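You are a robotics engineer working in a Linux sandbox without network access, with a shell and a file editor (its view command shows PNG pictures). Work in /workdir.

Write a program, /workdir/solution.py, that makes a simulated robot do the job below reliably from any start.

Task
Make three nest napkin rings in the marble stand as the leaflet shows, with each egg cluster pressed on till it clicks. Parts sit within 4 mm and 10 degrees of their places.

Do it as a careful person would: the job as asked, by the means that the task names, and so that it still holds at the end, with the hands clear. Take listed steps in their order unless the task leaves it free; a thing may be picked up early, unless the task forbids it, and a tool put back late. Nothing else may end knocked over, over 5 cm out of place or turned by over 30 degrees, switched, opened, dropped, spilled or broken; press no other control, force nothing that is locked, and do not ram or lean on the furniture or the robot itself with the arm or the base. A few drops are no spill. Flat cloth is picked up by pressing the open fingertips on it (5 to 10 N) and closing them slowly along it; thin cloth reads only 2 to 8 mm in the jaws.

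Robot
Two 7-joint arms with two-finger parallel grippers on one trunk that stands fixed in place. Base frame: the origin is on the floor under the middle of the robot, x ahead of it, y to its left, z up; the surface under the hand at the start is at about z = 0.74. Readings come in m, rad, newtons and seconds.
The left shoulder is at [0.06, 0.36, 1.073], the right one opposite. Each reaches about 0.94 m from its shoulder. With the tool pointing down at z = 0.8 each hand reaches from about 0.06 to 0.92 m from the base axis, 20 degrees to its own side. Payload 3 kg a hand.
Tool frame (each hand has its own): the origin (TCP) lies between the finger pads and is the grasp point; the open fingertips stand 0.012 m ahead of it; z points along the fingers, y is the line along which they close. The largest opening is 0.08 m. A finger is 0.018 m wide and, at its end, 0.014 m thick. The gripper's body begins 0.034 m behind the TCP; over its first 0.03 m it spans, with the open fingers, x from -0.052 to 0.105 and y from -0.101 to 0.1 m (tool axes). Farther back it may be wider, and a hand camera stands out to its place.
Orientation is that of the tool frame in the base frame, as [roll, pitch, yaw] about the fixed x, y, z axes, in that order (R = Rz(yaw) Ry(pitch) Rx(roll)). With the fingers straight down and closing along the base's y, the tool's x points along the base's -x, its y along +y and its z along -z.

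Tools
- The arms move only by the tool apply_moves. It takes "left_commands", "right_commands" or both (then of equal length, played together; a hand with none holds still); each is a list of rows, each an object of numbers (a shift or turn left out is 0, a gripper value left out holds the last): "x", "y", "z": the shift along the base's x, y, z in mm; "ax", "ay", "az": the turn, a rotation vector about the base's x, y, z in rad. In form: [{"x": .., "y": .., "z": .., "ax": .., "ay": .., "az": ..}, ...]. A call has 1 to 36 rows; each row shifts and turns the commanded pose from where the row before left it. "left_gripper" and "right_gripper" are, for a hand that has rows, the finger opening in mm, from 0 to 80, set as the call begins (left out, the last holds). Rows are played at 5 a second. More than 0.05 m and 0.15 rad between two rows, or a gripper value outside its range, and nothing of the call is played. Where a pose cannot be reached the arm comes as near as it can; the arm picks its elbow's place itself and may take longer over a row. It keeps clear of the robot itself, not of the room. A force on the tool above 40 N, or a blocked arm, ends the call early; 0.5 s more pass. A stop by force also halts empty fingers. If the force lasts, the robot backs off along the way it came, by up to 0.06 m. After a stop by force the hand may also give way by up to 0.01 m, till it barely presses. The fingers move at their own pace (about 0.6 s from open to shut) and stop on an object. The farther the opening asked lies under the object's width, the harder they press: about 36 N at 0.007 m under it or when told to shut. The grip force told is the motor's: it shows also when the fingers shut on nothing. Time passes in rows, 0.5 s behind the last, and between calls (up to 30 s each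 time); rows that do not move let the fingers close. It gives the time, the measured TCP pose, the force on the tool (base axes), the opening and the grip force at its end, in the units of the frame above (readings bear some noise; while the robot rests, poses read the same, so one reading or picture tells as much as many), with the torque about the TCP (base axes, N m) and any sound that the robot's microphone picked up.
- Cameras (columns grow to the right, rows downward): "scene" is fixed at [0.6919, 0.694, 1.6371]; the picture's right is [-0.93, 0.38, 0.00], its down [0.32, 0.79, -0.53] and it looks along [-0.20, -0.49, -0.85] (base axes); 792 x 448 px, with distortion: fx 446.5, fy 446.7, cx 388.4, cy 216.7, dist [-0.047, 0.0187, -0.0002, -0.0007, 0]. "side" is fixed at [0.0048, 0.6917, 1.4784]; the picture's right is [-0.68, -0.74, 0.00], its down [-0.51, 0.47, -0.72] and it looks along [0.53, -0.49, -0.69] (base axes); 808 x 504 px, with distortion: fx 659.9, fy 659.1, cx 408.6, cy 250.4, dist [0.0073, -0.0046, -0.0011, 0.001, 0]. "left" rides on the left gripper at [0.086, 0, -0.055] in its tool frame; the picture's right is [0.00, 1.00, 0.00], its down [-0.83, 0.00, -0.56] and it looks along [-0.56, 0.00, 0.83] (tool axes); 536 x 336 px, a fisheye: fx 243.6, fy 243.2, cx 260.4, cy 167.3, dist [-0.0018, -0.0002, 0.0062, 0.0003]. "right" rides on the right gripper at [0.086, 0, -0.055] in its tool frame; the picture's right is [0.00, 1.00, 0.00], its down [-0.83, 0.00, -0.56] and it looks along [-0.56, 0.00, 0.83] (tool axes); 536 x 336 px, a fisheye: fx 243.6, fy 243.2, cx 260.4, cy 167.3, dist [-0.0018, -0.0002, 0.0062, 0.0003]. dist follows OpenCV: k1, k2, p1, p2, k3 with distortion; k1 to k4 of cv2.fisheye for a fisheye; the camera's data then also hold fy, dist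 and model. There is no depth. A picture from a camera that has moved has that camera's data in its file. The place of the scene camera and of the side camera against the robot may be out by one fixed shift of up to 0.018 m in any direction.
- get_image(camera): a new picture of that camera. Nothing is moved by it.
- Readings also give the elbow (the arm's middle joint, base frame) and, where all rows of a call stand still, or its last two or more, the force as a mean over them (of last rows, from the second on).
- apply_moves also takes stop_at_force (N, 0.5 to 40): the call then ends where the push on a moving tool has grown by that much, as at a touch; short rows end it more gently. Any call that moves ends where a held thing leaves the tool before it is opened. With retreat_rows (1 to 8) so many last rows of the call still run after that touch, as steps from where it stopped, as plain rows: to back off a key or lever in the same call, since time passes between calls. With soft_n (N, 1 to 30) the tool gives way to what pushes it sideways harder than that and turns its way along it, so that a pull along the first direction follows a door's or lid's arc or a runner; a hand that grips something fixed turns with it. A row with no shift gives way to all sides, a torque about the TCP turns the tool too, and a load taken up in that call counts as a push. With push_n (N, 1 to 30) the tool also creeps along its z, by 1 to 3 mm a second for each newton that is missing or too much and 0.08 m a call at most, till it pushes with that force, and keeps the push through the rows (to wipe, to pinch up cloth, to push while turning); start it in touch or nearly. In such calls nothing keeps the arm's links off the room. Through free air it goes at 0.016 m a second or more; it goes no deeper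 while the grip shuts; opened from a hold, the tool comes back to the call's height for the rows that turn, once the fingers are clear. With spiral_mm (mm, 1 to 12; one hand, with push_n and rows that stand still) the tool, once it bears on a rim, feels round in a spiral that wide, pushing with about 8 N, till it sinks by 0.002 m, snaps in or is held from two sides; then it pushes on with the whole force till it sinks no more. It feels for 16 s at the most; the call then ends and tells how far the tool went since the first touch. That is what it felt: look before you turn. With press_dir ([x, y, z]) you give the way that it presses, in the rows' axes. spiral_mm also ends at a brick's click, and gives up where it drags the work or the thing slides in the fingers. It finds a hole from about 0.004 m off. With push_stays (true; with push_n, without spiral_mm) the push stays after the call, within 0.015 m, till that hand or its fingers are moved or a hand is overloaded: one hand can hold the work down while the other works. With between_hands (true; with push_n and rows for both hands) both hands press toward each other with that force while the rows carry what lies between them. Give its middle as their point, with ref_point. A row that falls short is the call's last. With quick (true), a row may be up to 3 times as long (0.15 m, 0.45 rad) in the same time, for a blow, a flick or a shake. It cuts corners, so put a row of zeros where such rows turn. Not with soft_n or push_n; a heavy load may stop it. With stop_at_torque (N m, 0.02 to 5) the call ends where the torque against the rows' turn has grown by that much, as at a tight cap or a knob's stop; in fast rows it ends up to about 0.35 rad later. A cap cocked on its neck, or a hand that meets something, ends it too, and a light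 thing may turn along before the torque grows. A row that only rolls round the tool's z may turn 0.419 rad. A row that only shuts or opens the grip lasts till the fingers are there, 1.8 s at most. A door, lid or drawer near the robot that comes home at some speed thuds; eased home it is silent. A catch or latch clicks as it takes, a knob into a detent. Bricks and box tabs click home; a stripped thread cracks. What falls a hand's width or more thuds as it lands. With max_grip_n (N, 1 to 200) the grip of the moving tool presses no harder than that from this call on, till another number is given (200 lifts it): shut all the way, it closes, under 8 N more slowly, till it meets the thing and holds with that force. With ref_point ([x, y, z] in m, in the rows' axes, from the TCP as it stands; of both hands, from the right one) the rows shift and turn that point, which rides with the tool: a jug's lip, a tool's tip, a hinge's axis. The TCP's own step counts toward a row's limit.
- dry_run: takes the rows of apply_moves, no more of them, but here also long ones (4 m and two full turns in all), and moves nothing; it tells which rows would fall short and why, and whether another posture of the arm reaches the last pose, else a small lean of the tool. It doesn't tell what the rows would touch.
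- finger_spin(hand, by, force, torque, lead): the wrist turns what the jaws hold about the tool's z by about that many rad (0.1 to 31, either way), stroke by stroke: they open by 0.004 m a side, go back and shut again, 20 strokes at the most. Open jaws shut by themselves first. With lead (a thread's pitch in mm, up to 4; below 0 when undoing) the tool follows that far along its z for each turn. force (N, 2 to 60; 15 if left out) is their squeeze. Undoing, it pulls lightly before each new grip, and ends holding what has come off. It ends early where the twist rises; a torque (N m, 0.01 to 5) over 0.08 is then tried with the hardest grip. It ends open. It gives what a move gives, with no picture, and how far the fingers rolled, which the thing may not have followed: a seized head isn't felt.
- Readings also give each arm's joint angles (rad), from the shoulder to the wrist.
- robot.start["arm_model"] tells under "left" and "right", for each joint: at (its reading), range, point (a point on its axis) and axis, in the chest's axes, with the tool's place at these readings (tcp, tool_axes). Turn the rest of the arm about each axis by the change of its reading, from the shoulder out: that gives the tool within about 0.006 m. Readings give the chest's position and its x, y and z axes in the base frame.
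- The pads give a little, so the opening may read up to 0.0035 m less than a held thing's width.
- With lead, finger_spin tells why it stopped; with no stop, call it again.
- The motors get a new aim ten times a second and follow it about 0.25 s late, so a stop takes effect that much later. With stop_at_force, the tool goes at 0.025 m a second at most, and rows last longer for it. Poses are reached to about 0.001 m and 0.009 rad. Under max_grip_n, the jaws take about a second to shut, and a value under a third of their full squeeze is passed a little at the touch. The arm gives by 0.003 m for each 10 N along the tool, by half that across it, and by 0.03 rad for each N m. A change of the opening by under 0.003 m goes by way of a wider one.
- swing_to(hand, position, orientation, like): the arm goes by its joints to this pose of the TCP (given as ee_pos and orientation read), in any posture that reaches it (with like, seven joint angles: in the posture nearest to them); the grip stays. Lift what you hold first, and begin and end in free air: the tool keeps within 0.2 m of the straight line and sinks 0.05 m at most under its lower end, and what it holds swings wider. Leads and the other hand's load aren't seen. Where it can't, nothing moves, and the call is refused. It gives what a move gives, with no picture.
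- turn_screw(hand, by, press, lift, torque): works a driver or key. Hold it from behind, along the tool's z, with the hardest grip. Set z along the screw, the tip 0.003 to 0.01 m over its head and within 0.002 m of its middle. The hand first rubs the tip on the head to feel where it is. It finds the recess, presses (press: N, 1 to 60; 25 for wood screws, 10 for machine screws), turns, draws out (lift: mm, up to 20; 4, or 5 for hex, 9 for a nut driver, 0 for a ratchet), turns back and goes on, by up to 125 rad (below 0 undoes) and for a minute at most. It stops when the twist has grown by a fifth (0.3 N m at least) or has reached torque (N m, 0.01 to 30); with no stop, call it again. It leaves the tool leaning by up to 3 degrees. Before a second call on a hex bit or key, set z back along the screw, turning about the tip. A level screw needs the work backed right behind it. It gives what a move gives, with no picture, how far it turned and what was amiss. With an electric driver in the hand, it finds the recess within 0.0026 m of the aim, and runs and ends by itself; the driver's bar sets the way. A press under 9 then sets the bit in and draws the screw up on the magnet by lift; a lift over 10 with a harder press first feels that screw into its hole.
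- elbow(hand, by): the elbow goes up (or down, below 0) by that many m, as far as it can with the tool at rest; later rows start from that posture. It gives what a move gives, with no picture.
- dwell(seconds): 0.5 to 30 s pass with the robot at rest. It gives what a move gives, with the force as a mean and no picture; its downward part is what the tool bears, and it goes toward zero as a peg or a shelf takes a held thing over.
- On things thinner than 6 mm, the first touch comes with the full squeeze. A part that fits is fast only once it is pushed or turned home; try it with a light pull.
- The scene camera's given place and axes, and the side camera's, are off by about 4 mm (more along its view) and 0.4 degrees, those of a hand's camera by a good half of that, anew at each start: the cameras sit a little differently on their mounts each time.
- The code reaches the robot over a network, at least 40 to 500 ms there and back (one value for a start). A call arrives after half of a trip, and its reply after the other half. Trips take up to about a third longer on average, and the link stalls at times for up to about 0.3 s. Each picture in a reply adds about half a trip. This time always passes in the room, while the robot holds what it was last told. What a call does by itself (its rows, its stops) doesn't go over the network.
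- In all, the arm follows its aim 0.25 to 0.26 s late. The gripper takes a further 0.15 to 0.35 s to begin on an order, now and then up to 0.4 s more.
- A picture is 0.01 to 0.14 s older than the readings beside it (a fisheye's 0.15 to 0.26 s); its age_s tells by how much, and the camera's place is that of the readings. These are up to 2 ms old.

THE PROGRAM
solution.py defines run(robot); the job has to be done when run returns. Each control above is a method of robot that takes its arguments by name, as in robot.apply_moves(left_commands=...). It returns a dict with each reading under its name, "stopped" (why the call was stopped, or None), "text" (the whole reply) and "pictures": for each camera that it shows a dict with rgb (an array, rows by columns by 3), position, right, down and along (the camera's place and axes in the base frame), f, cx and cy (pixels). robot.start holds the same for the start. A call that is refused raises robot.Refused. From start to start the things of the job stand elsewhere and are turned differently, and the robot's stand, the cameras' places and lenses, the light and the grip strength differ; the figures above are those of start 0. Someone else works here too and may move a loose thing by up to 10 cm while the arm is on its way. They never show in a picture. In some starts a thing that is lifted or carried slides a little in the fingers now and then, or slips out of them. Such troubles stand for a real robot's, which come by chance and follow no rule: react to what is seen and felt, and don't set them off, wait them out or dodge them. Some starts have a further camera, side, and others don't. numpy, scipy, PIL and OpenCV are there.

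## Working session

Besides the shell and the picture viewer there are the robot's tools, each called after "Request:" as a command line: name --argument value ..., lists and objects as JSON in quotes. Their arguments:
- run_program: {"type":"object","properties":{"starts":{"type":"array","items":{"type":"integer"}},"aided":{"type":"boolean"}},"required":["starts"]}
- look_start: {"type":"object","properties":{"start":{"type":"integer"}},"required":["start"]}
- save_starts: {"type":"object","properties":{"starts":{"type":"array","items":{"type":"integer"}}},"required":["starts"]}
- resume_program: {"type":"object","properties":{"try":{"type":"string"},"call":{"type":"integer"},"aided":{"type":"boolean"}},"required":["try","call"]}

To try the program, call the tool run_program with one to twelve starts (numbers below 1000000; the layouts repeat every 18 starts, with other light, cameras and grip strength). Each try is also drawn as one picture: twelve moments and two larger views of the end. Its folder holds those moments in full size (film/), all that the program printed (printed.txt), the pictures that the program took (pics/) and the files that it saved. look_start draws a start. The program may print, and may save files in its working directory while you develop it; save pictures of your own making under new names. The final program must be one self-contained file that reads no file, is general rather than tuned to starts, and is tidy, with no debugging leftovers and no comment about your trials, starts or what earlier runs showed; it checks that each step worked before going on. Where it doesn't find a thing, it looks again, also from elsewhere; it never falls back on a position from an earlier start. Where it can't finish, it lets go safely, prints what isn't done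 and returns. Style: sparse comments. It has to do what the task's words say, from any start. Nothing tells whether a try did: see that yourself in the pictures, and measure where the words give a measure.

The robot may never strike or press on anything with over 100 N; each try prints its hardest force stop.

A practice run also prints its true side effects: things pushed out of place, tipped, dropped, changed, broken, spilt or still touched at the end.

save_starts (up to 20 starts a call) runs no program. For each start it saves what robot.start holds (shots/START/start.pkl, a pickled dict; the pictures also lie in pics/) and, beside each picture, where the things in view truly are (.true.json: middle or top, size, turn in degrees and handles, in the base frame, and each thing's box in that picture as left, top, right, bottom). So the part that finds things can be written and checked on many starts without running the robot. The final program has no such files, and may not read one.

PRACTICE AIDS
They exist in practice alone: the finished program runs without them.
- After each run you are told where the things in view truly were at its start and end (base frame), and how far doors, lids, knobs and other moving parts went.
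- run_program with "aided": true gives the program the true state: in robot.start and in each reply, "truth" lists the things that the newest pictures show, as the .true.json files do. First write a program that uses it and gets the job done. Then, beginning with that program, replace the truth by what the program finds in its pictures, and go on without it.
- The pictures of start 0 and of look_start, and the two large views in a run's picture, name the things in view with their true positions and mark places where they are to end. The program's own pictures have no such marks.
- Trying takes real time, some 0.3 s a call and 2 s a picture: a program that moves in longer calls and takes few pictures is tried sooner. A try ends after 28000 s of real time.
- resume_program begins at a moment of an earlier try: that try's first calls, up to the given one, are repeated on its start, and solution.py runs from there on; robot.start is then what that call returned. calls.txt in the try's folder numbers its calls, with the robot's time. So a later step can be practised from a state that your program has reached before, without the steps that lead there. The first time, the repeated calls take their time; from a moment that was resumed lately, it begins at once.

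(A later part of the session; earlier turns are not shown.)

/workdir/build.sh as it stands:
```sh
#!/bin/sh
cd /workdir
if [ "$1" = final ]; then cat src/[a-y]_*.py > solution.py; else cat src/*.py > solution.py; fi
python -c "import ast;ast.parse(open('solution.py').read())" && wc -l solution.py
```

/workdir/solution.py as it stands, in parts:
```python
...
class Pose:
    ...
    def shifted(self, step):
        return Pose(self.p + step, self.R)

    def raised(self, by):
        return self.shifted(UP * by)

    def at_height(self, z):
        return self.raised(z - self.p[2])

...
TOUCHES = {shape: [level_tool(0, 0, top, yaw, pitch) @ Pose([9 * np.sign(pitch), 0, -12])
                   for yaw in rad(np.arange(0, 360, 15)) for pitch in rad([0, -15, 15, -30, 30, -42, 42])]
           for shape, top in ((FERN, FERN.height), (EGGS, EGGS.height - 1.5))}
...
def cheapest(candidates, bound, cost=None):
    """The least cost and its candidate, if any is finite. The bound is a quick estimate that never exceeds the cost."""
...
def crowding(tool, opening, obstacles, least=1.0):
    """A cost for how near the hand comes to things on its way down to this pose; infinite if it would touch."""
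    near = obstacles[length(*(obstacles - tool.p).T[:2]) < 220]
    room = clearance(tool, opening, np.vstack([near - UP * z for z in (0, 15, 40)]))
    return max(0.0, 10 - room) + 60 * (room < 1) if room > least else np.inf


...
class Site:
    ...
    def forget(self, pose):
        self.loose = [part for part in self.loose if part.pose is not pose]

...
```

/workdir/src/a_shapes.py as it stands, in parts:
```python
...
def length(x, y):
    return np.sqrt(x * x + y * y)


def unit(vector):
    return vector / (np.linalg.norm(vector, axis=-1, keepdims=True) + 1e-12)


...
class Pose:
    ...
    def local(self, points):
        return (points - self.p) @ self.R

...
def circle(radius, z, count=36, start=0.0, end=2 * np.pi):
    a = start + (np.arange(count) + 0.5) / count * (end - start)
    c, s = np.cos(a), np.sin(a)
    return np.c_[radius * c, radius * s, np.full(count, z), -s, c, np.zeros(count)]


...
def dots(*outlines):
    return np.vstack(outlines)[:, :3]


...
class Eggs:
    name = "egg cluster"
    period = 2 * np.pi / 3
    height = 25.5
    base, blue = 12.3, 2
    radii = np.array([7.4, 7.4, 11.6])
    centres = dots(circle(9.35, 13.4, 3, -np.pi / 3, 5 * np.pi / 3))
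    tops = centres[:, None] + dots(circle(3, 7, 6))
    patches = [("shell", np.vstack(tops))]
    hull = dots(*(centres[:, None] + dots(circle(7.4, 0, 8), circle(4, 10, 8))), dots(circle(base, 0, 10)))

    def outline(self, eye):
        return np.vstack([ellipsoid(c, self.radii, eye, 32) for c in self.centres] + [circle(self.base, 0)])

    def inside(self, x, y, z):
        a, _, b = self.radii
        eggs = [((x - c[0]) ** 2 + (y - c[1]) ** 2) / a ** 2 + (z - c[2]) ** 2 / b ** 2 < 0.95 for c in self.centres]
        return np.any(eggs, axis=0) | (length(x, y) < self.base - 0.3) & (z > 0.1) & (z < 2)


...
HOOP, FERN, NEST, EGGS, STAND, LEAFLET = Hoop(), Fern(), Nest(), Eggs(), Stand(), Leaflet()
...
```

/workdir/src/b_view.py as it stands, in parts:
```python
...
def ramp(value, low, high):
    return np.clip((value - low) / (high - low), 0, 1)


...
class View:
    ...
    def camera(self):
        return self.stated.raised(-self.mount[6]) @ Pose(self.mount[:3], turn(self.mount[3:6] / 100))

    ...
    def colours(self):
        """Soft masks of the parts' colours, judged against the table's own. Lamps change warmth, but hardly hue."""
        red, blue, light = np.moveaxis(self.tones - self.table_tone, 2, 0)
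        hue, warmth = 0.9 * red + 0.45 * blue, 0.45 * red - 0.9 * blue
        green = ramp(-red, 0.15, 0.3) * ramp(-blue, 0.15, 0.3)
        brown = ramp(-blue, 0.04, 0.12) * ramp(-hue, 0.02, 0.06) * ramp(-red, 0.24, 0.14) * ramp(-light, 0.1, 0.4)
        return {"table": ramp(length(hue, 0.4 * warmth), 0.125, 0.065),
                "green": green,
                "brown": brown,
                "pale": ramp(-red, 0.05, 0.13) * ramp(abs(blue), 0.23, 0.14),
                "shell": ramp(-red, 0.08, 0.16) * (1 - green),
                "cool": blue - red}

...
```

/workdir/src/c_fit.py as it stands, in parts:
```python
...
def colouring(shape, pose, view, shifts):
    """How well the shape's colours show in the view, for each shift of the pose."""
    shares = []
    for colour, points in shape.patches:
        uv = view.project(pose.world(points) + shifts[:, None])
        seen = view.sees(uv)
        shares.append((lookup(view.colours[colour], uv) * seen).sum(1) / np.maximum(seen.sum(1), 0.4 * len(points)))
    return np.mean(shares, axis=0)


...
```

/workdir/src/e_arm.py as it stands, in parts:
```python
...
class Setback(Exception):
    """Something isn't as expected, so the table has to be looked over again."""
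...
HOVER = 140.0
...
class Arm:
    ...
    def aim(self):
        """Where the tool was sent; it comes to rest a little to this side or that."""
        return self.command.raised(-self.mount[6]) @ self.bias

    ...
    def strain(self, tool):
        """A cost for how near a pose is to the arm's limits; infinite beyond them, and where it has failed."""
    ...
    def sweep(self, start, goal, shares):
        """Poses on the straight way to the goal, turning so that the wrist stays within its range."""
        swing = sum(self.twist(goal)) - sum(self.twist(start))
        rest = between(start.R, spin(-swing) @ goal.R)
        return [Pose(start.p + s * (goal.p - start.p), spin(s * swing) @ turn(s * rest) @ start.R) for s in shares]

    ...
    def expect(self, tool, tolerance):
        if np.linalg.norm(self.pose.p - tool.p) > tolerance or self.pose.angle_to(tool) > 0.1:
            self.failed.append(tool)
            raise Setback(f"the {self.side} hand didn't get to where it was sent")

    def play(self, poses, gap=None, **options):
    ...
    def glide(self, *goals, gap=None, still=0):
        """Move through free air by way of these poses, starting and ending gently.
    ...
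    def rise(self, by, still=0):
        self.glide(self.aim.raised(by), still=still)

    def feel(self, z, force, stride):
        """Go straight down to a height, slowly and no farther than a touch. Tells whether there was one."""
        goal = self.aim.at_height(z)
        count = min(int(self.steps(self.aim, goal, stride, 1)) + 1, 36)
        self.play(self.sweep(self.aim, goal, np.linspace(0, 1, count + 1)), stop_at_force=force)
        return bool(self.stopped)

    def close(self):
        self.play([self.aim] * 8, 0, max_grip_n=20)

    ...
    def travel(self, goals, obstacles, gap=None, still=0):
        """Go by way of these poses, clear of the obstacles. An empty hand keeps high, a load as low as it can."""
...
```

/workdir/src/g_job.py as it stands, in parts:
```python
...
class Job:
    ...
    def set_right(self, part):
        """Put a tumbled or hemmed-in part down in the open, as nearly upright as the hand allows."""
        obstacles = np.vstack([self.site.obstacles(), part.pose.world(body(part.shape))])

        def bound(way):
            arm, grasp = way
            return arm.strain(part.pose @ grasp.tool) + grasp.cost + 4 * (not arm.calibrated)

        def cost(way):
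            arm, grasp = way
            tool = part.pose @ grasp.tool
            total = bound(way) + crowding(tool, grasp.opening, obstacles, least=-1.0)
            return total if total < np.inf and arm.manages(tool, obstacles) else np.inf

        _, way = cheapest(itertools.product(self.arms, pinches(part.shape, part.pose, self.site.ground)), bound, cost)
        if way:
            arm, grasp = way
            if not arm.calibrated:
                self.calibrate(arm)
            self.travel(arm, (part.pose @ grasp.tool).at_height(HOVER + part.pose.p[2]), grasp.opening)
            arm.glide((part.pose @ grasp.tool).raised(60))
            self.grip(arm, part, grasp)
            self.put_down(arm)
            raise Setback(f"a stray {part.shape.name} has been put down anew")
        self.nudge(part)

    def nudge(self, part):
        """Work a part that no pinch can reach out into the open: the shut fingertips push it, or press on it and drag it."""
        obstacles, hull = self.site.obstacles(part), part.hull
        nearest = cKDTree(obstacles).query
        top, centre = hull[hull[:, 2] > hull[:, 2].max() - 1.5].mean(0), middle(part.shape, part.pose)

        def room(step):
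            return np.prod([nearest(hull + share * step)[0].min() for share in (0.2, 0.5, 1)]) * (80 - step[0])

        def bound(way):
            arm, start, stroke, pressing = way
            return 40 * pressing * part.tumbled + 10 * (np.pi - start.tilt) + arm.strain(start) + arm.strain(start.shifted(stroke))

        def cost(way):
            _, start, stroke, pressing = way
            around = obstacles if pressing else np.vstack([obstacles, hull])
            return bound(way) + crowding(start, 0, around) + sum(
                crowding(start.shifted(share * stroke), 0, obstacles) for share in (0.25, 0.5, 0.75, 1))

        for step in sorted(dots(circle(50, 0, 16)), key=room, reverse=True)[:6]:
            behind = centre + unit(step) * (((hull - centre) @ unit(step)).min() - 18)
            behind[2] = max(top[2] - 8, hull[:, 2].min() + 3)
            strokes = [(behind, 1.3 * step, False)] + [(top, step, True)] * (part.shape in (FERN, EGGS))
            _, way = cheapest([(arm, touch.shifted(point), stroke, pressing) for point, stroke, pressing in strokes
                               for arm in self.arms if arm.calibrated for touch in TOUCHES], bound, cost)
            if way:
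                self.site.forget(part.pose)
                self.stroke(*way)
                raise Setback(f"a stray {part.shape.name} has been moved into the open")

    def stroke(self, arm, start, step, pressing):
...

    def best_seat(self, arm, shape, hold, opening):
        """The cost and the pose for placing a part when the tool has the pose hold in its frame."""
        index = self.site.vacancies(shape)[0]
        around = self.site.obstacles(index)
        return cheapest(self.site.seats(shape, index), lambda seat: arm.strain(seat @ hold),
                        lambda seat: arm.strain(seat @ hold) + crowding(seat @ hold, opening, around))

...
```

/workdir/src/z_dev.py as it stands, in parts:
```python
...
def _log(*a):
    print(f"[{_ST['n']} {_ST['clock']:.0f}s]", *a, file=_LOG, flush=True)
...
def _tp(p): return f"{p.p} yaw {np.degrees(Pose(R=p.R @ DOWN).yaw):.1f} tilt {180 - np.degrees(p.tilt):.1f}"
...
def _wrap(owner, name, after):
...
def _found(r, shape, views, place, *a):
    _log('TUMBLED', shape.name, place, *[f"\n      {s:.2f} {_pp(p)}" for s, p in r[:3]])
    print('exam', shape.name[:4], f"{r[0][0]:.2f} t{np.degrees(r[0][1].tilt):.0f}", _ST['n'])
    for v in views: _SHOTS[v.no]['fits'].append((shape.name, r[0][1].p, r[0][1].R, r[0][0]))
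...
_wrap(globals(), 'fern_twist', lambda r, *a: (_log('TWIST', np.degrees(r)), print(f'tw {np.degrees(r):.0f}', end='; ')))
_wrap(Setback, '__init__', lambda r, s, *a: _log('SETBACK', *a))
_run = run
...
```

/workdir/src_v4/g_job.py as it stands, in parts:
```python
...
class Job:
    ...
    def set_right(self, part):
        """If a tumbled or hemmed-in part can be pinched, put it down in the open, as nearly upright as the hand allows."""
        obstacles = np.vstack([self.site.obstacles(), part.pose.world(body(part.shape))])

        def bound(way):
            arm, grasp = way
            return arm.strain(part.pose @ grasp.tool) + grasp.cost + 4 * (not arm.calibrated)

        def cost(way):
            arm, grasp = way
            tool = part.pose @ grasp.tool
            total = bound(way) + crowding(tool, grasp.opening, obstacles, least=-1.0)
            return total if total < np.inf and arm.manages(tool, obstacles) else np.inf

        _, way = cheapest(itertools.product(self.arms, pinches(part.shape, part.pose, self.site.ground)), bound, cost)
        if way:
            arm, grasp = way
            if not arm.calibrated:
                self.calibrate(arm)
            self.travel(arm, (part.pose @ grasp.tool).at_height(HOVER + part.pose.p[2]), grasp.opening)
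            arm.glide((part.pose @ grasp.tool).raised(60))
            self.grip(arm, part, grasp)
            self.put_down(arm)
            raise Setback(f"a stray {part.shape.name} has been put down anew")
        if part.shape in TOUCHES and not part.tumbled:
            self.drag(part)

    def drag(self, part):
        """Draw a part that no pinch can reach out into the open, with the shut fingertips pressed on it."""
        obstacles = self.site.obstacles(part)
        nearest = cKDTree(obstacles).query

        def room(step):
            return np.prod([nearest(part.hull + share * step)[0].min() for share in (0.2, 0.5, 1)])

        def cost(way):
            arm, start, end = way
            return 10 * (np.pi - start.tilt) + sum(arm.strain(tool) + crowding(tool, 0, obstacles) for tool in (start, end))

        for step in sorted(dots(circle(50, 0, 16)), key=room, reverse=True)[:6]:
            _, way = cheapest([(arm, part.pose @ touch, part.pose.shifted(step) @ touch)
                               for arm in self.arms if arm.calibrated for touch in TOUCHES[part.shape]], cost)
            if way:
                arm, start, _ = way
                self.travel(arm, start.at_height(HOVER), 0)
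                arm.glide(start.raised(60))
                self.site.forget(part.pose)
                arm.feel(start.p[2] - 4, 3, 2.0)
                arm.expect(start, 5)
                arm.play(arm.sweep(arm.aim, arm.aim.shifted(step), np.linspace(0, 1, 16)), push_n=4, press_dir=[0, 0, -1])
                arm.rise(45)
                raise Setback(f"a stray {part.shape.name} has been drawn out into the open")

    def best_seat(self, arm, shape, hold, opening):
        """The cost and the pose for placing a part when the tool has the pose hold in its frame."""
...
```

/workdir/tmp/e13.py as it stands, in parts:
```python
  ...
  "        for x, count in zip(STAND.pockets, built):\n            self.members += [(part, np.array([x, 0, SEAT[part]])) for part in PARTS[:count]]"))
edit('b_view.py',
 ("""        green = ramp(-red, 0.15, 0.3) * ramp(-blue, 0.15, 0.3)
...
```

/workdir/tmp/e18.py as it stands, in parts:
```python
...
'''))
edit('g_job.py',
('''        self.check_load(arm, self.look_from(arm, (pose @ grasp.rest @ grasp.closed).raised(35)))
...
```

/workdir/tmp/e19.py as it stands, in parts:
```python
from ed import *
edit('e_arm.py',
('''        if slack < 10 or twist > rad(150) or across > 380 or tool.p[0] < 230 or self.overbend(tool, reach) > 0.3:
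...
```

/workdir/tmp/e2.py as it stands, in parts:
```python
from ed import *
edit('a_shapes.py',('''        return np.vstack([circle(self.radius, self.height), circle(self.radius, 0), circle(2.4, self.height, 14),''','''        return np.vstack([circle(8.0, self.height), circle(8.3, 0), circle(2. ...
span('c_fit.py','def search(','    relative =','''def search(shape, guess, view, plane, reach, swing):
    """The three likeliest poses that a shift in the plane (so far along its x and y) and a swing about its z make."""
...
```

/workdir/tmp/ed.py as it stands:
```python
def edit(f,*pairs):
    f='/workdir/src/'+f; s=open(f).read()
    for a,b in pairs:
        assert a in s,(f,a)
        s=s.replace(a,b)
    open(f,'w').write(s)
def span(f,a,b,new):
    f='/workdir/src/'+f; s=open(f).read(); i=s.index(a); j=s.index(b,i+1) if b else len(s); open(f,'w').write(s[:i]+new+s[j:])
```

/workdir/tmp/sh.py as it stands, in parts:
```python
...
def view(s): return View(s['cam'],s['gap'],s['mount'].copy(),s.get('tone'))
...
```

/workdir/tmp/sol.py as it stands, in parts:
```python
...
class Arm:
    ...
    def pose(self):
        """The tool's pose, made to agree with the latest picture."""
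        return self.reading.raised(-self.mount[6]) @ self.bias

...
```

View /workdir/tmp/a.png

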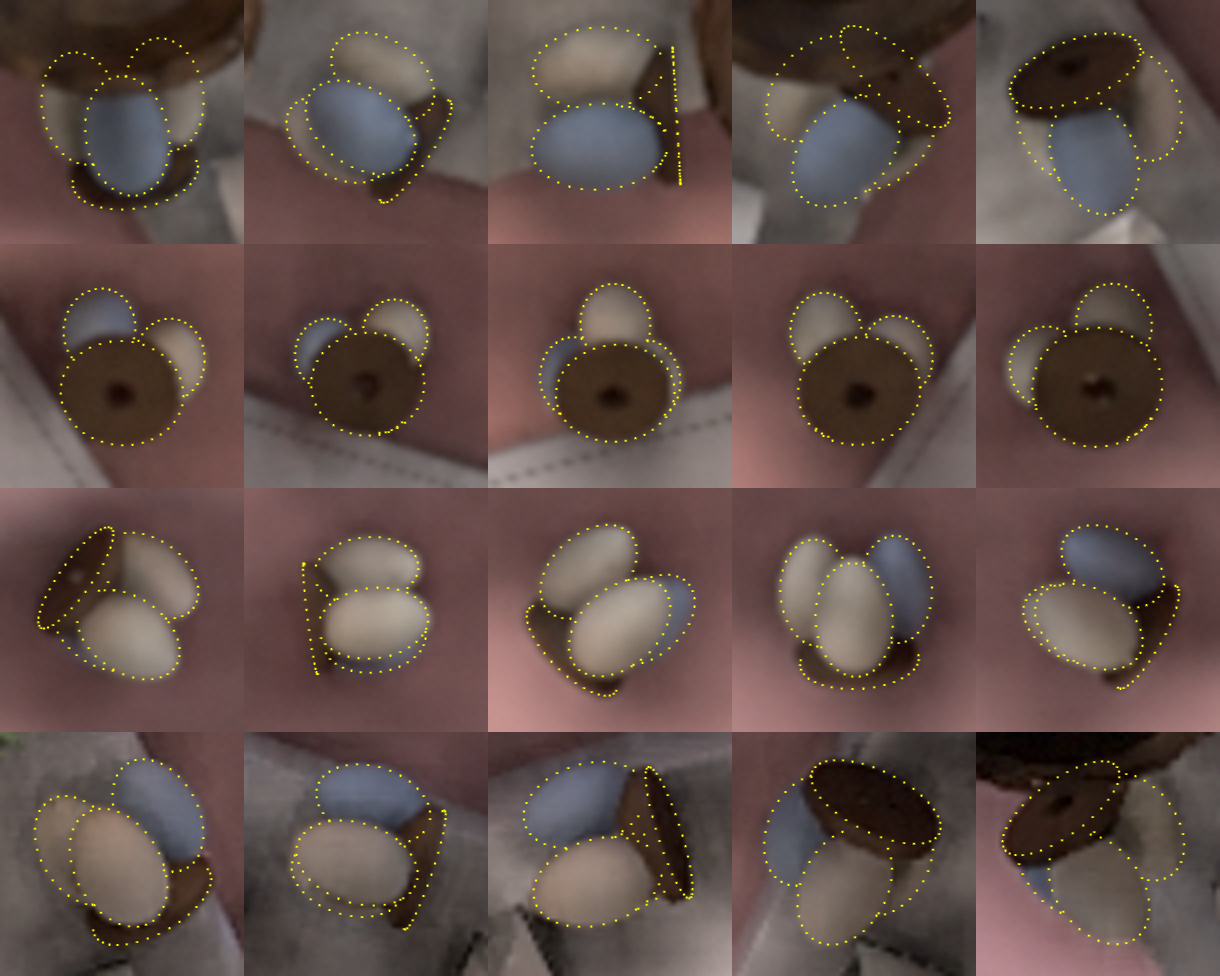

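```bash
cd /workdir/tmp; cat > e20.py <<'E'
from ed import *
edit('a_shapes.py',
('''    patches = [("shell", np.vstack(tops))]
''','''    patches, underside = [("shell", np.vstack(tops))], [("dark", dots(circle(8, 0, 12)))]
'''),
('''        return np.any(eggs, axis=0) | (length(x, y) < self.base - 0.3) & (z > 0.1) & (z < 2)
''','''        return np.any(eggs, axis=0) | (length(x, y) < self.base - np.maximum(z - 2, 0.3)) & (z > 0.1) & (z < 6)
'''))
edit('b_view.py',
('''                "cool": blue - red}''','''                "dark": ramp(-light, 0.5, 0.9),
                "cool": blue - red}'''))
edit('c_fit.py',
('''    shares = []
    for colour, points in shape.patches:
''','''    from_below = shape is EGGS and unit(pose.local(view.camera.p))[2] < -0.15
    shares = []
    for colour, points in shape.underside if from_below else shape.patches:
'''))
E
python e20.py; export OMP_NUM_THREADS=1; python t51.py | cut -c1-200; python t52.py | cut -c1-200; cat t17b.out | cut -c1-170 | tail -50
```

```text
0 e:,t94 z14 off5 | 0.61 err 2 t94 0.60/1.00/87 0.54/1.00/91 0.37/1.00/87 0.71/0.94/88 0.83/0.88/90 worst-false 0.00 | FOUND 5s
1 e:,t94 z14 off34 | 0.65 err 2 t1 0.74/0.80/106 0.66/0.96/106 0.62/1.00/107 0.57/0.93/101 0.67/1.00/94 worst-false 0.00 | FOUND 7s
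2 e:,t0 z13 off24 | 0.51 err 1 t4 0.60/0.66/110 0.47/0.81/104 0.37/0.65/106 0.61/0.61/105 0.66/0.94/103 worst-false 0.00 | FOUND 5s
3 e:,t0 z13 off15 | 0.52 err 1 t2 0.51/0.72/107 0.55/0.88/105 0.37/0.86/101 0.63/0.89/107 0.55/0.72/98 worst-false 0.00 | FOUND 5s
5 e:,t93 z34 off31 | 0.53 err 1 t6 0.58/0.69/110 0.49/0.91/105 0.33/0.69/106 0.60/0.66/105 0.69/0.90/101 worst-false 0.00 | FOUND 5s
4 e:,t93 z34 off12 | 0.42 err 3 t91 0.37/0.00/92 0.55/1.00/88 0.58/1.00/82 0.39/0.99/88 0.60/0.90/88 worst-false 0.00 | FOUND 7s
6 e:,t93 z34 off14 | 0.43 err 2 t92 0.47/0.33/92 0.61/0.99/83 0.60/1.00/85 0.26/1.00/87 0.49/1.00/87 worst-false 0.00 | FOUND 6s
7 e:,t93 z34 off26 | 0.48 err 3 t94 0.56/0.90/92 0.47/1.00/81 0.45/1.00/87 0.30/1.00/86 0.59/1.00/85 worst-false 0.00 | FOUND 5s
8 e:,t180 z13 off23 | 0.71 err 2 t178 0.71/1.00/76 0.70/1.00/80 0.76/1.00/88 0.77/1.00/77 0.62/1.00/78 worst-false 0.02 | FOUND 5s
9 e:,t180 z13 off46 | 0.32 err 2 t177 0.56/0.09/79 0.58/1.00/82 0.72/0.28/87 0.55/0.18/79 0.53/0.79/78 worst-false 0.08 | none 5s
10 e:,t93 z11 off13 | 0.72 err 2 t90 0.69/1.00/86 0.62/1.00/79 0.81/1.00/91 0.71/1.00/91 0.75/1.00/84 worst-false 0.00 | FOUND 4s
11 e:,t93 z11 off12 | 0.70 err 2 t90 0.62/1.00/89 0.73/1.00/81 0.76/1.00/91 0.74/1.00/92 0.64/1.00/89 worst-false 0.00 | FOUND 5s
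12 e:,t93 z34 off1 | 0.57 err 1 t93 0.68/0.91/91 0.60/0.98/81 0.58/1.00/88 0.60/1.00/87 0.37/1.00/85 worst-false 0.00 | FOUND 5s
13 e:,t93 z34 off54 | 0.54 err 1 t97 0.54/0.90/83 0.55/1.00/88 0.61/0.98/85 0.62/1.00/84 0.39/1.00/85 worst-false 0.00 | FOUND 5s
14 e:,t94 z14 off10 | 0.65 err 2 t100 0.76/0.99/86 0.65/1.00/93 0.57/1.00/87 0.69/1.00/85 0.59/1.00/86 worst-false 0.00 | FOUND 4s
15 e:,t94 z14 off29 | 0.60 err 2 t97 0.77/0.96/85 0.53/1.00/94 0.59/1.00/86 0.61/1.00/86 0.50/1.00/85 worst-false 0.00 | FOUND 4s
16 e:,t93 z11 off20 | 0.69 err 2 t92 0.68/1.00/88 0.57/0.81/92 0.69/0.99/83 0.78/0.99/91 0.72/0.97/92 worst-false 0.00 | FOUND 4s
17 e:,t93 z11 off39 | 0.59 err 2 t91 0.40/1.00/88 0.59/1.00/88 0.51/1.00/89 0.74/0.99/83 0.70/0.79/86 worst-false 0.00 | FOUND 5s
14
1 TRUE mean 0.64 med 0.64 top3 0.67 | FALSE mean 0.23 med 0.24 top3 0.25 at [87. 18. 32.]
0 TRUE mean 0.61 med 0.60 top3 0.71 | FALSE
2 TRUE mean 0.46 med 0.42 top3 0.54 | FALSE
3 TRUE mean 0.49 med 0.50 top3 0.55 | FALSE
4 TRUE mean 0.42 med 0.55 top3 0.58 | FALSE
5 TRUE mean 0.45 med 0.46 top3 0.54 | FALSE
6 TRUE mean 0.43 med 0.49 top3 0.56 | FALSE
7 TRUE mean 0.48 med 0.47 top3 0.54 | FALSE
8 TRUE mean 0.71 med 0.71 top3 0.75 | FALSE mean 0.12 med 0.12 top3 0.14 at [-18. 173.  17.]
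10 TRUE mean 0.72 med 0.71 top3 0.76 | FALSE
11 TRUE mean 0.70 med 0.73 top3 0.74 | FALSE mean 0.28 med 0.32 top3 0.34 at [-108.  -22.   40.] mean 0.27 med 0.26 top3 0.32 at [-107.  -19.   35.]
12 TRUE mean 0.57 med 0.60 top3 0.63 | FALSE
14 TRUE mean 0.65 med 0.65 top3 0.70 | FALSE
13 TRUE mean 0.54 med 0.55 top3 0.59 | FALSE mean 0.11 med 0.13 top3 0.13 at [-85. -27.  38.] mean 0.15 med 0.06 top3 0.21 at [-73. -29.  39.]
15 TRUE mean 0.60 med 0.59 top3 0.66 | FALSE mean 0.28 med 0.25 top3 0.30 at [ 85. -19.  34.] mean 0.28 med 0.25 top3 0.30 at [ 85. -19.  34.]
16 TRUE mean 0.69 med 0.69 top3 0.73 | FALSE
18 h:d48,h36,t90,y38,z11 | FALSE mean 0.09 med 0.08 top3 0.13 at [-221.   38.   15.]
17 TRUE mean 0.59 med 0.59 top3 0.68 | FALSE mean 0.21 med 0.28 top3 0.32 at [-78.   2.  35.] mean 0.18 med 0.17 top3 0.25 at [-76.   2.  37.]
19 h:d73,h78,t90,y18,z34 | FALSE mean 0.27 med 0.22 top3 0.34 at [-113.   34.   44.]
21 h:d36,h36,t57,y48,z28 | FALSE mean 0.31 med 0.31 top3 0.38 at [44. 43. 27.]
20 h:d63,h27,t75,y55,z19 | FALSE mean 0.23 med 0.24 top3 0.32 at [49. 52. 15.]
22 h:d130,h12,t90,y68,z11 | FALSE mean 0.14 med 0.16 top3 0.17 at [-7. 49. 16.]
23 h:d46,h35,t90,y-92,z11 | FALSE mean 0.14 med 0.11 top3 0.21 at [-84. -32.  36.]
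24 h:d52,h36,t74,y-52,z20 | FALSE mean 0.18 med 0.14 top3 0.26 at [106. -25.  36.]
25 h:d40,h36,t57,y-41,z28 | FALSE mean 0.24 med 0.26 top3 0.29 at [-79. -64.  16.]
27 h:d64,h30,t75,y54,z19 | FALSE mean 0.18 med 0.26 top3 0.31 at [-134.   51.   18.]
26 h:d40,h37,t75,y-51,z19 | FALSE mean 0.13 med 0.10 top3 0.17 at [ 68. -29.  39.]
28 h:d85,h17,t74,y-51,z20 | FALSE mean 0.18 med 0.21 top3 0.22 at [ -2. -22.  37.]
29 h:d40,h35,t35,y39,z34 | FALSE mean 0.26 med 0.19 top3 0.32 at [47. 50. 14.]
31 h:d194,h24,t90,y186,z11 | FALSE mean 0.29 med 0.28 top3 0.33 at [ 29. 190.  12.]
30 h:d126,h13,t90,y162,z11 | FALSE mean 0.14 med 0.13 top3 0.20 at [-29. 165.  12.]
2 e:d33,h90,t93,y-164,z-10 | 0.65 err 2 t90  7s no nest 0.03
0 e:d40,h96,t93,y-78,z-10 | 0.67 err 2 t91  8s no hoop 0.21
3 f:d27,h102,t180,y-3,z0 | 0.67 err 1 t1  6s no nest 0.05
4 n:d38,h90,t180,y-105,z0 | 0.46 err 5 t163  7s no hoop 0.25
5 e:d25,h37,t1,y-30,z25 | 0.61 err 2 t2  7s no nest 0.39
6 e:d5,h78,t0,y12,z39 | 0.66 err 43 t2  7s no hoop 0.27
7 e:d3,h102,t0,y-125,z0 | 0.71 err 2 t2  7s no fern 0.10
9 n:d3,h101,t0,y73,z0 | 0.50 err 1 t1  7s no egg  0.70
8 f:d27,h89,t180,y42,z0 | 0.65 err 1 t1  6s no hoop 0.61
10 e:d48,h36,t94,y-64,z-2 | 0.67 err 2 t98  7s no fern 0.13
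11 e:d21,h36,t11,y-22,z21 | 0.67 err 2 t9  7s FALSE? nest [np.float64(0.52)] near [('fern sprig', 26), ('twig nest', 2), ('fern sprig', 13)]
12 f:d29,h101,t0,y-1,z23 | 0.54 err 1 t1  7s no nest 0.05
13 n:d42,h82,t44,y-46,z-10 | 0.51 err 2 t44  7s no hoop 0.31
14 e:d42,h96,t93,y-0,z-10 | 0.64 err 1 t92  7s no nest 0.12
15 e:d25,h102,t93,y148,z-10 | 0.68 err 2 t91  7s no hoop 0.12
16 n:d58,h71,t0,y-70,z0 | 0.56 err 2 t1  7s no hoop 0.25
17 e:d57,h79,t0,y53,z0 | 0.70 err 2 t3  7s no nest 0.06
18 f:d27,h94,t180,y24,z23 | 0.54 err 1 t0  7s no nest 0.04
19 n:d9,h95,t0,y-98,z0 | 0.60 err 1 t3  7s no hoop 0.19
20 e:d24,h96,t94,y-71,z-2 | 0.70 err 2 t93  6s no nest 0.16
22 f:d53,h68,t0,y4,z0 | 0.71 err 1 t0  7s no egg  0.32
21 e:d65,h73,t93,y-52,z-10 | 0.63 err 3 t92  7s no hoop 0.22
23 n:d63,h78,t0,y65,z0 | 0.55 err 0 t1  8s no fern 0.13
25 e:d17,h102,t0,y-135,z0 | 0.71 err 3 t1  7s no fern 0.00
26 n:d13,h92,t52,y-14,z11 | 0.59 err 1 t53  6s no fern 0.40
24 e:d63,h83,t0,y-1,z0 | 0.68 err 3 t1  7s no hoop 0.26
27 f:d27,h101,t0,y1,z23 | 0.66 err 1 t0  7s no nest 0.02
28 n:d43,h90,t0,y-32,z23 | 0.53 err 1 t1  7s no hoop 0.28
30 n:d59,h70,t0,y-68,z0 | 0.55 err 2 t3  6s no egg  0.30
29 e:d67,h72,t0,y11,z0 | 0.65 err 3 t1  7s no nest 0.08
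32 f:d40,h90,t161,y58,z-5 | 0.58 err 1 t28  7s no hoop 0.23
31 e:d4,h101,t93,y-65,z-10 | 0.60 err 3 t91  7s no fern 0.15
33 n:d27,h90,t0,y-283,z0 | 0.61 err 1 t2  7s no egg  0.11
34 e:d8,h99,t33,y10,z69 | 0.75 err 3 t32  7s no fern 0.14
35 n:d5,h98,t180,y-70,z0 | 0.46 err 4 t169  7s no fern 0.00
37 h:d48,h36,t90,y38,z11 | 0.65 err 1 t93  12s no nest 0.07
36 e:d29,h88,t93,y-83,z-10 | 0.65 err 3 t101  6s no hoop 0.29
38 h:d73,h78,t90,y18,z34 | 0.72 err 0 t89  12s no egg  0.21
39 h:d63,h27,t75,y55,z19 | 0.72 err 0 t74  12s no fern 0.10
40 h:d36,h36,t57,y48,z28 | 0.71 err 1 t56  11s no nest 0.02
41 h:d130,h12,t90,y68,z11 | 0.68 err 1 t92  12s no egg  0.20
42 h:d46,h35,t90,y-92,z11 | 0.58 err 0 t89  11s no fern 0.28
43 h:d52,h36,t74,y-52,z20 | 0.56 err 1 t73  11s no nest 0.04
45 h:d40,h37,t75,y-51,z19 | 0.72 err 1 t75  11s no fern 0.11
44 h:d40,h36,t57,y-41,z28 | 0.78 err 1 t57  11s no egg  0.24
46 h:d64,h30,t75,y54,z19 | 0.61 err 1 t75  11s no nest 0.03
47 h:d85,h17,t74,y-51,z20 | 0.60 err 1 t74  12s no egg  0.22
48 h:d40,h35,t35,y39,z34 | 0.58 err 2 t35  13s no fern 0.13
49 h:d126,h13,t90,y162,z11 | 0.66 err 1 t90  13s no nest 0.05
50 h:d194,h24,t90,y186,z11 | 0.66 err 0 t90  12s no egg  0.13multiprocessing.pool.RemoteTraceback: 
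"""
Traceback (most recent call last):
  File "/workdir/tmp/t52.py", line 17, in one
    true='TRUE '+stats(Pose(*P[i]),V)
                       ~~~~^^^^^^^
TypeError: sol.Pose() argument after * must be an iterable, not NoneType
"""

The above exception was the direct cause of the following exception:

Traceback (most recent call last):
  File "/workdir/tmp/t52.py", line 33, in <module>
    print(len(H)); Pool(2).map(one,range(len(D)+len(H)),1)
                   ~~~~~~~~~~~^^^^^^^^^^^^^^^^^^^^^^^^^^^^
TypeError: sol.Pose() argument after * must be an iterable, not NoneType
```

```bash
cd /workdir/tmp; cat > e21.py <<'E'
from ed import *
edit('b_view.py',('''"dark": ramp(-light, 0.5, 0.9),''','''"dark": np.maximum(brown, ramp(-light, 0.8, 1.2)),'''))
E
python e21.py; export OMP_NUM_THREADS=1; python t51.py | cut -c1-200; cat inject_tail.py gap_tail.py
```

```text
0 e:,t94 z14 off5 | 0.61 err 2 t94 0.60/1.00/87 0.54/1.00/91 0.37/1.00/87 0.71/0.94/88 0.83/0.88/90 worst-false 0.00 | FOUND 6s
1 e:,t94 z14 off34 | 0.65 err 2 t1 0.74/0.80/106 0.66/0.96/106 0.62/1.00/107 0.57/0.93/101 0.67/1.00/94 worst-false 0.00 | FOUND 8s
2 e:,t0 z13 off24 | 0.51 err 1 t4 0.60/0.66/110 0.47/0.81/104 0.37/0.65/106 0.61/0.61/105 0.66/0.94/103 worst-false 0.00 | FOUND 6s
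3 e:,t0 z13 off15 | 0.52 err 1 t2 0.51/0.72/107 0.55/0.88/105 0.37/0.86/101 0.63/0.89/107 0.55/0.72/98 worst-false 0.00 | FOUND 8s
4 e:,t93 z34 off12 | 0.42 err 3 t91 0.37/0.00/92 0.55/1.00/88 0.58/1.00/82 0.39/1.00/88 0.60/0.90/88 worst-false 0.00 | FOUND 6s
5 e:,t93 z34 off31 | 0.53 err 1 t6 0.58/0.69/110 0.49/0.91/105 0.33/0.69/106 0.60/0.66/105 0.69/0.90/101 worst-false 0.00 | FOUND 7s
6 e:,t93 z34 off14 | 0.43 err 2 t92 0.47/0.33/92 0.61/0.99/83 0.60/1.00/85 0.26/1.00/87 0.49/1.00/87 worst-false 0.00 | FOUND 8s
7 e:,t93 z34 off26 | 0.48 err 3 t94 0.56/0.90/92 0.47/1.00/81 0.45/1.00/87 0.30/1.00/86 0.59/1.00/85 worst-false 0.00 | FOUND 8s
8 e:,t180 z13 off23 | 0.71 err 2 t178 0.71/1.00/76 0.70/1.00/80 0.76/1.00/88 0.77/1.00/77 0.62/1.00/78 worst-false 0.02 | FOUND 6s
10 e:,t93 z11 off13 | 0.72 err 2 t90 0.69/1.00/86 0.62/1.00/79 0.81/1.00/91 0.71/1.00/91 0.75/1.00/84 worst-false 0.00 | FOUND 5s
9 e:,t180 z13 off46 | 0.59 err 2 t177 0.56/0.96/79 0.58/1.00/82 0.72/1.00/87 0.55/1.00/79 0.53/1.00/78 worst-false 0.08 | FOUND 8s
12 e:,t93 z34 off1 | 0.57 err 1 t93 0.68/0.91/91 0.60/0.98/81 0.58/1.00/88 0.60/1.00/87 0.37/1.00/85 worst-false 0.00 | FOUND 5s
11 e:,t93 z11 off12 | 0.70 err 2 t90 0.62/0.98/89 0.73/1.00/81 0.76/1.00/91 0.74/1.00/92 0.64/1.00/89 worst-false 0.00 | FOUND 8s
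13 e:,t93 z34 off54 | 0.54 err 1 t97 0.54/0.90/83 0.55/1.00/88 0.61/1.00/85 0.62/1.00/84 0.39/1.00/85 worst-false 0.00 | FOUND 6s
14 e:,t94 z14 off10 | 0.65 err 2 t100 0.76/0.99/86 0.65/1.00/93 0.57/1.00/87 0.69/1.00/85 0.59/1.00/86 worst-false 0.00 | FOUND 8s
15 e:,t94 z14 off29 | 0.60 err 2 t97 0.77/0.96/85 0.53/1.00/94 0.59/1.00/86 0.61/1.00/86 0.50/1.00/85 worst-false 0.00 | FOUND 5s
17 e:,t93 z11 off39 | 0.59 err 2 t91 0.40/1.00/88 0.59/1.00/88 0.51/1.00/89 0.74/0.99/83 0.70/0.79/86 worst-false 0.00 | FOUND 6s
16 e:,t93 z11 off20 | 0.69 err 2 t92 0.68/1.00/88 0.57/0.81/92 0.69/0.99/83 0.78/0.99/91 0.72/0.97/92 worst-false 0.00 | FOUND 7s

def _experiment(robot):
    seed = int(abs(robot.start['right_ee_pos'][0]) * 1e4 + robot.start['pictures']['left']['rgb'].sum() % 1000)
    rng = np.random.default_rng(seed)
    plan = {(PARTS[k], int(rng.integers(3))): rng.uniform(0, _FAR) for k in rng.choice(_KINDS, 2, replace=False)}
    trig = {}; play = Arm.play; insert = Job.insert
    def dplay(arm, poses, gap=None, **o):
        if trig and arm.load and not o:
            for i, p in enumerate(poses):
                if i and apart((p @ arm.held).p, trig['at']) < trig['d']:
                    if i > 2: play(arm, poses[:i - 1])
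                    w = arm.grasp.width; name = arm.load.name; arm.load = None; where = (p @ arm.held).p
                    rest = poses[max(i - 2, 0):i + 1]
                    play(arm, rest + rest[-1:] * 3, w + 8)
                    rest = poses[i:]
                    if len(rest) > 1: play(arm, rest, w + 14)
                    _log('INJECT', name, where, trig['d']); d = trig['d']; trig.clear()
                    raise Setback(f"INJ {name} d{d:.0f} h{where[2]:.0f} {_ST['n']}")
        play(arm, poses, gap, **o)
    def dinsert(job, arm):
        index = job.site.vacancies(arm.load)[0]; trig.clear()
        if (arm.load, index) in plan and not arm.grasp.interim:
            trig.update(at=job.site.pocket(index).p, d=max(plan.pop((arm.load, index)), 3 if arm.load in (NEST, EGGS) else 27))
        try: return insert(job, arm)
        finally: trig.clear()
    Arm.play = dplay; Job.insert = dinsert
    _real(robot)
_real = _run; _run = _experiment; _FAR = 90; _KINDS = [0, 1, 2, 3]

def _experiment(robot):
    seed = int(abs(robot.start['right_ee_pos'][0]) * 1e4 + robot.start['pictures']['left']['rgb'].sum() % 1000)
    rng = np.random.default_rng(seed); plan = set(_PLAN); insert = Job.insert; stroke = Job.stroke
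    def dinsert(job, arm):
        index = job.site.vacancies(arm.load)[0]
        if (arm.load, index) in plan and not arm.grasp.interim:
            cost, seat = job.best_seat(arm, arm.load, arm.held.inverse(), arm.grasp.release)
            if cost < np.inf:
                plan.remove((arm.load, index)); name = arm.load.name
                d = (rng.uniform(27, 36) if arm.load is EGGS else rng.uniform(40, 55)) * (1 if index == 0 else -1)
                tool = seat.shifted(job.site.stand.R[:, 0] * d).at_height(104 if index else 92) @ arm.held.inverse()
                job.travel(arm, tool); arm.open(arm.grasp.release + 8)
                raise Setback(f"INJ {name} d{d:.0f} {_ST['n']}")
        return insert(job, arm)
    def dstroke(job, arm, start, step, pressing):
        _log('STROKE', arm.side, _tp(start), step, pressing); print('stroke', pressing, _ST['n'])
        stroke(job, arm, start, step, pressing)
    Job.insert = dinsert; Job.stroke = dstroke
    _real(robot)
_real = _run; _run = _experiment; _PLAN = [(EGGS, 0), (EGGS, 1), (EGGS, 2), (FERN, 1)]; REPEATS = 3; ROUNDS = 25
```

```bash
cd /workdir/tmp; cat > e22.py <<'E'
from ed import *
span('g_job.py','    def nudge(self, part):','    def best_seat(','''    def drag(self, part):
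        """Draw a part that no pinch can reach out into the open, with the shut fingertips pressed on top of it."""
        obstacles, hull = self.site.obstacles(part), part.hull
        nearest = cKDTree(obstacles).query
        top = hull[hull[:, 2] > hull[:, 2].max() - 1.5].mean(0)
        ways = [(arm, touch.shifted(top)) for arm in self.arms if arm.calibrated for touch in TOUCHES]

        def room(shift):
            return np.prod([nearest(hull + share * shift)[0].min() for share in (0.2, 0.5, 1)]) * (80 - shift[0])

        def bound(way):
            arm, start = way
            return 10 * (np.pi - start.tilt) + arm.strain(start) + arm.strain(start.shifted(step))

        def cost(way):
            return bound(way) + sum(crowding(way[1].shifted(step * i / 4), 0, obstacles) for i in range(5))

        for step in sorted(dots(circle(50, 0, 16)), key=room, reverse=True)[:6]:
            _, way = cheapest(ways, bound, cost)
            if way:
                arm, start = way
                self.site.forget(part.pose)
                self.travel(arm, start.at_height(HOVER + 20), 0)
                arm.stroke(start, step)
                raise Setback(f"a stray {part.shape.name} has been moved into the open")

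''')
edit('g_job.py',('self.nudge(part)','self.drag(part)'))
edit('e_arm.py',('''    def close(self):''','''    def stroke(self, start, step):
        """Come down till the fingertips press lightly, draw them sideways and lift them."""
        self.glide(start.raised(60))
        self.feel(start.p[2] - 4, 3, 2.0)
        self.expect(start, 6)
        start = self.aim.raised(-2)
        self.play([self.aim] + self.sweep(start, start.shifted(step), np.linspace(0, 1, 16)), stop_at_force=12)
        self.rise(55)

    def close(self):'''))
edit('z_dev.py',("_wrap(Setback, '__init__'","_wrap(Arm, 'stroke', lambda r, arm, start, step: (_log('STROKE', arm.side, _tp(start), step), print('stroke', _ST['n'])))\n_wrap(Setback, '__init__'"),
("""    print('exam', shape.name[:4], f"{r[0][0]:.2f} t{np.degrees(r[0][1].tilt):.0f}", _ST['n'])""","""    print(f"x{shape.name[0]}{100 * r[0][0]:.0f}t{np.degrees(r[0][1].tilt):.0f}", end=' ')"""))
E
python e22.py; cd ..; ./build.sh; awk 'length>120{print FILENAME": "FNR}' src/[a-y]_*.py; python -m pyflakes solution.py 2>&1 | head
```

```text
1965 solution.py
python3.13: No module named pyflakes
```

Request:
run_program --starts '[91,75,81,79]' --aided false

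```text
start 91: the program ran to its end; ended at 683 s after 335 calls; force stops 0; side effects: none; picture: runs/033_start91/film.png
truly, at the start (base frame, m): marble stand middle [0.707, 0.064, 0.751], turned -101.0 degrees; steel hoop middle [0.815, 0.051, 0.773], turned 48.0 degrees; fern sprig middle [0.825, 0.354, 0.744], turned 123.0 degrees; twig nest middle [0.592, 0.061, 0.747], turned -6.0 degrees; steel hoop middle [0.583, 0.185, 0.773], turned -83.0 degrees; fern sprig middle [0.805, 0.466, 0.744], turned 98.0 degrees; twig nest middle [0.67, -0.262, 0.747], turned -127.0 degrees; steel hoop middle [0.572, 0.391, 0.773], turned 65.0 degrees; fern sprig middle [0.641, 0.47, 0.744], turned -100.0 degrees; twig nest middle [0.594, -0.053, 0.747], turned -52.0 degrees; egg cluster middle [0.805, -0.12, 0.753], turned -64.0 degrees; egg cluster middle [0.814, -0.028, 0.753], turned -59.0 degrees; egg cluster middle [0.515, 0.007, 0.753], turned 121.0 degrees; leaflet middle [0.962, 0.049, 0.873], turned -89.0 degrees
truly, at the end (base frame, m): marble stand middle [0.707, 0.064, 0.751], turned -101.0 degrees; steel hoop middle [0.688, -0.033, 0.784], turned 77.0 degrees; fern sprig middle [0.688, -0.033, 0.803], turned 78.0 degrees; twig nest middle [0.727, 0.163, 0.814], turned -17.0 degrees; steel hoop middle [0.727, 0.163, 0.784], turned -102.0 degrees; fern sprig middle [0.707, 0.064, 0.803], turned 79.0 degrees; twig nest middle [0.707, 0.063, 0.814], turned -108.0 degrees; steel hoop middle [0.707, 0.063, 0.784], turned 78.0 degrees; fern sprig middle [0.727, 0.162, 0.803], turned -100.0 degrees; twig nest middle [0.688, -0.033, 0.814], turned -155.0 degrees; egg cluster middle [0.706, 0.061, 0.825], turned -103.0 degrees; egg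 cluster middle [0.687, -0.035, 0.825], turned -103.0 degrees; egg cluster middle [0.727, 0.161, 0.825], turned -101.0 degrees
put down 85
put down 173
calls 335 pics 68 clock 683.0 cpu 36

start 75: the program ran to its end; ended at 570 s after 290 calls; force stops 0; side effects: none; picture: runs/033_start75/film.png
truly, at the start (base frame, m): marble stand middle [0.589, 0.057, 0.751], turned -87.0 degrees; steel hoop middle [0.417, 0.038, 0.773], turned -105.0 degrees; fern sprig middle [0.681, 0.458, 0.744], turned 142.0 degrees; twig nest middle [0.486, 0.094, 0.747], turned 106.0 degrees; steel hoop middle [0.387, 0.172, 0.773], turned 176.0 degrees; fern sprig middle [0.534, 0.307, 0.744], turned -62.0 degrees; twig nest middle [0.61, -0.191, 0.747], turned 141.0 degrees; steel hoop middle [0.747, 0.074, 0.773], turned 37.0 degrees; fern sprig middle [0.484, 0.43, 0.744], turned 175.0 degrees; twig nest middle [0.464, -0.1, 0.747], turned -34.0 degrees; egg cluster middle [0.662, -0.095, 0.753], turned 85.0 degrees; egg cluster middle [0.664, -0.023, 0.753], turned -84.0 degrees; egg cluster middle [0.74, -0.185, 0.753], turned -18.0 degrees; leaflet middle [0.906, 0.064, 0.873], turned -92.0 degrees; bud vase middle [0.97, -0.46, 0.815], turned -70.0 degrees
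truly, at the end (base frame, m): marble stand middle [0.589, 0.057, 0.751], turned -87.0 degrees; steel hoop middle [0.583, 0.157, 0.784], turned -87.0 degrees; fern sprig middle [0.594, -0.044, 0.803], turned 92.0 degrees; twig nest middle [0.589, 0.055, 0.814], turned 18.0 degrees; steel hoop middle [0.594, -0.044, 0.784], turned 93.0 degrees; fern sprig middle [0.583, 0.157, 0.803], turned -87.0 degrees; twig nest middle [0.594, -0.044, 0.814], turned 143.0 degrees; steel hoop middle [0.588, 0.056, 0.784], turned 93.0 degrees; fern sprig middle [0.588, 0.055, 0.803], turned -87.0 degrees; twig nest middle [0.583, 0.157, 0.814], turned 0.0 degrees; egg cluster middle [0.589, 0.054, 0.825], turned -86.0 degrees; egg cluster middle [0.594, -0.046, 0.825], turned -88.0 degrees; egg cluster middle [0.583, 0.155, 0.825], turned -88.0 degrees
calls 290 pics 61 clock 569.8 cpu 29

start 81: the program ran to its end; ended at 733 s after 359 calls; force stops 0; side effects: none; picture: runs/033_start81/film.png
truly, at the start (base frame, m): marble stand middle [0.59, 0.35, 0.751], turned 88.0 degrees; steel hoop middle [0.67, 0.279, 0.773], turned -69.0 degrees; fern sprig middle [0.513, 0.103, 0.744], turned -137.0 degrees; twig nest middle [0.732, -0.112, 0.747], turned 53.0 degrees; steel hoop middle [0.751, 0.342, 0.773], turned 81.0 degrees; fern sprig middle [0.415, 0.428, 0.744], turned 160.0 degrees; twig nest middle [0.447, -0.044, 0.747], turned -21.0 degrees; steel hoop middle [0.623, 0.146, 0.773], turned -60.0 degrees; fern sprig middle [0.43, 0.307, 0.744], turned -119.0 degrees; twig nest middle [0.726, 0.028, 0.747], turned -106.0 degrees; egg cluster middle [0.653, 0.012, 0.753], turned 173.0 degrees; egg cluster middle [0.562, -0.005, 0.753],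 turned -9.0 degrees; egg cluster middle [0.742, 0.174, 0.753], turned 79.0 degrees
truly, at the end (base frame, m): marble stand middle [0.59, 0.35, 0.751], turned 88.0 degrees; steel hoop middle [0.592, 0.449, 0.784], turned -92.0 degrees; fern sprig middle [0.586, 0.25, 0.803], turned -91.0 degrees; twig nest middle [0.586, 0.25, 0.814], turned 51.0 degrees; steel hoop middle [0.586, 0.25, 0.784], turned 88.0 degrees; fern sprig middle [0.589, 0.348, 0.803], turned -91.0 degrees; twig nest middle [0.589, 0.348, 0.814], turned 37.0 degrees; steel hoop middle [0.589, 0.348, 0.784], turned -92.0 degrees; fern sprig middle [0.591, 0.45, 0.803], turned -91.0 degrees; twig nest middle [0.591, 0.449, 0.814], turned -108.0 degrees; egg cluster middle [0.592, 0.447, 0.825], turned -92.0 degrees; egg cluster middle [0.589, 0.346, 0.825], turned -91.0 degrees; egg cluster middle [0.586, 0.248, 0.825], turned -92.0 degrees
put down 91
the fingers didn't get hold of the nest
xn58t1 tw -0; tw 1; tw 1; calls 359 pics 79 clock 732.7 cpu 39

start 79: the program ran to its end; ended at 577 s after 295 calls; force stops 0; side effects: none; picture: runs/033_start79/film.png
truly, at the start (base frame, m): marble stand middle [0.585, 0.18, 0.751], turned -78.0 degrees; steel hoop middle [0.694, 0.051, 0.773], turned -96.0 degrees; fern sprig middle [0.756, 0.185, 0.744], turned 113.0 degrees; twig nest middle [0.443, 0.212, 0.747], turned 97.0 degrees; steel hoop middle [0.441, 0.149, 0.773], turned 165.0 degrees; fern sprig middle [0.713, 0.454, 0.744], turned 139.0 degrees; twig nest middle [0.452, 0.065, 0.747], turned 33.0 degrees; steel hoop middle [0.577, 0.383, 0.773], turned 151.0 degrees; fern sprig middle [0.384, 0.366, 0.744], turned -84.0 degrees; twig nest middle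 [0.794, -0.111, 0.747], turned -177.0 degrees; egg cluster middle [0.691, -0.154, 0.753], turned 90.0 degrees; egg cluster middle [0.866, -0.175, 0.753], turned 48.0 degrees; egg cluster middle [0.71, -0.082, 0.753], turned -76.0 degrees; leaflet middle [0.928, 0.162, 0.873], turned -91.0 degrees
truly, at the end (base frame, m): marble stand middle [0.585, 0.18, 0.751], turned -78.0 degrees; steel hoop middle [0.606, 0.082, 0.784], turned -78.0 degrees; fern sprig middle [0.563, 0.277, 0.803], turned 102.0 degrees; twig nest middle [0.585, 0.179, 0.814], turned 49.0 degrees; steel hoop middle [0.584, 0.179, 0.784], turned 102.0 degrees; fern sprig middle [0.584, 0.179, 0.803], turned 103.0 degrees; twig nest middle [0.563, 0.277, 0.814], turned 45.0 degrees; steel hoop middle [0.563, 0.277, 0.784], turned 102.0 degrees; fern sprig middle [0.606, 0.082, 0.803], turned -77.0 degrees; twig nest middle [0.606, 0.082, 0.814], turned -165.0 degrees; egg cluster middle [0.585, 0.177, 0.825], turned -77.0 degrees; egg cluster middle [0.606, 0.08, 0.825], turned -78.0 degrees; egg cluster middle [0.564, 0.275, 0.825], turned -78.0 degrees
calls 295 pics 61 clock 577.4 cpu 28
```

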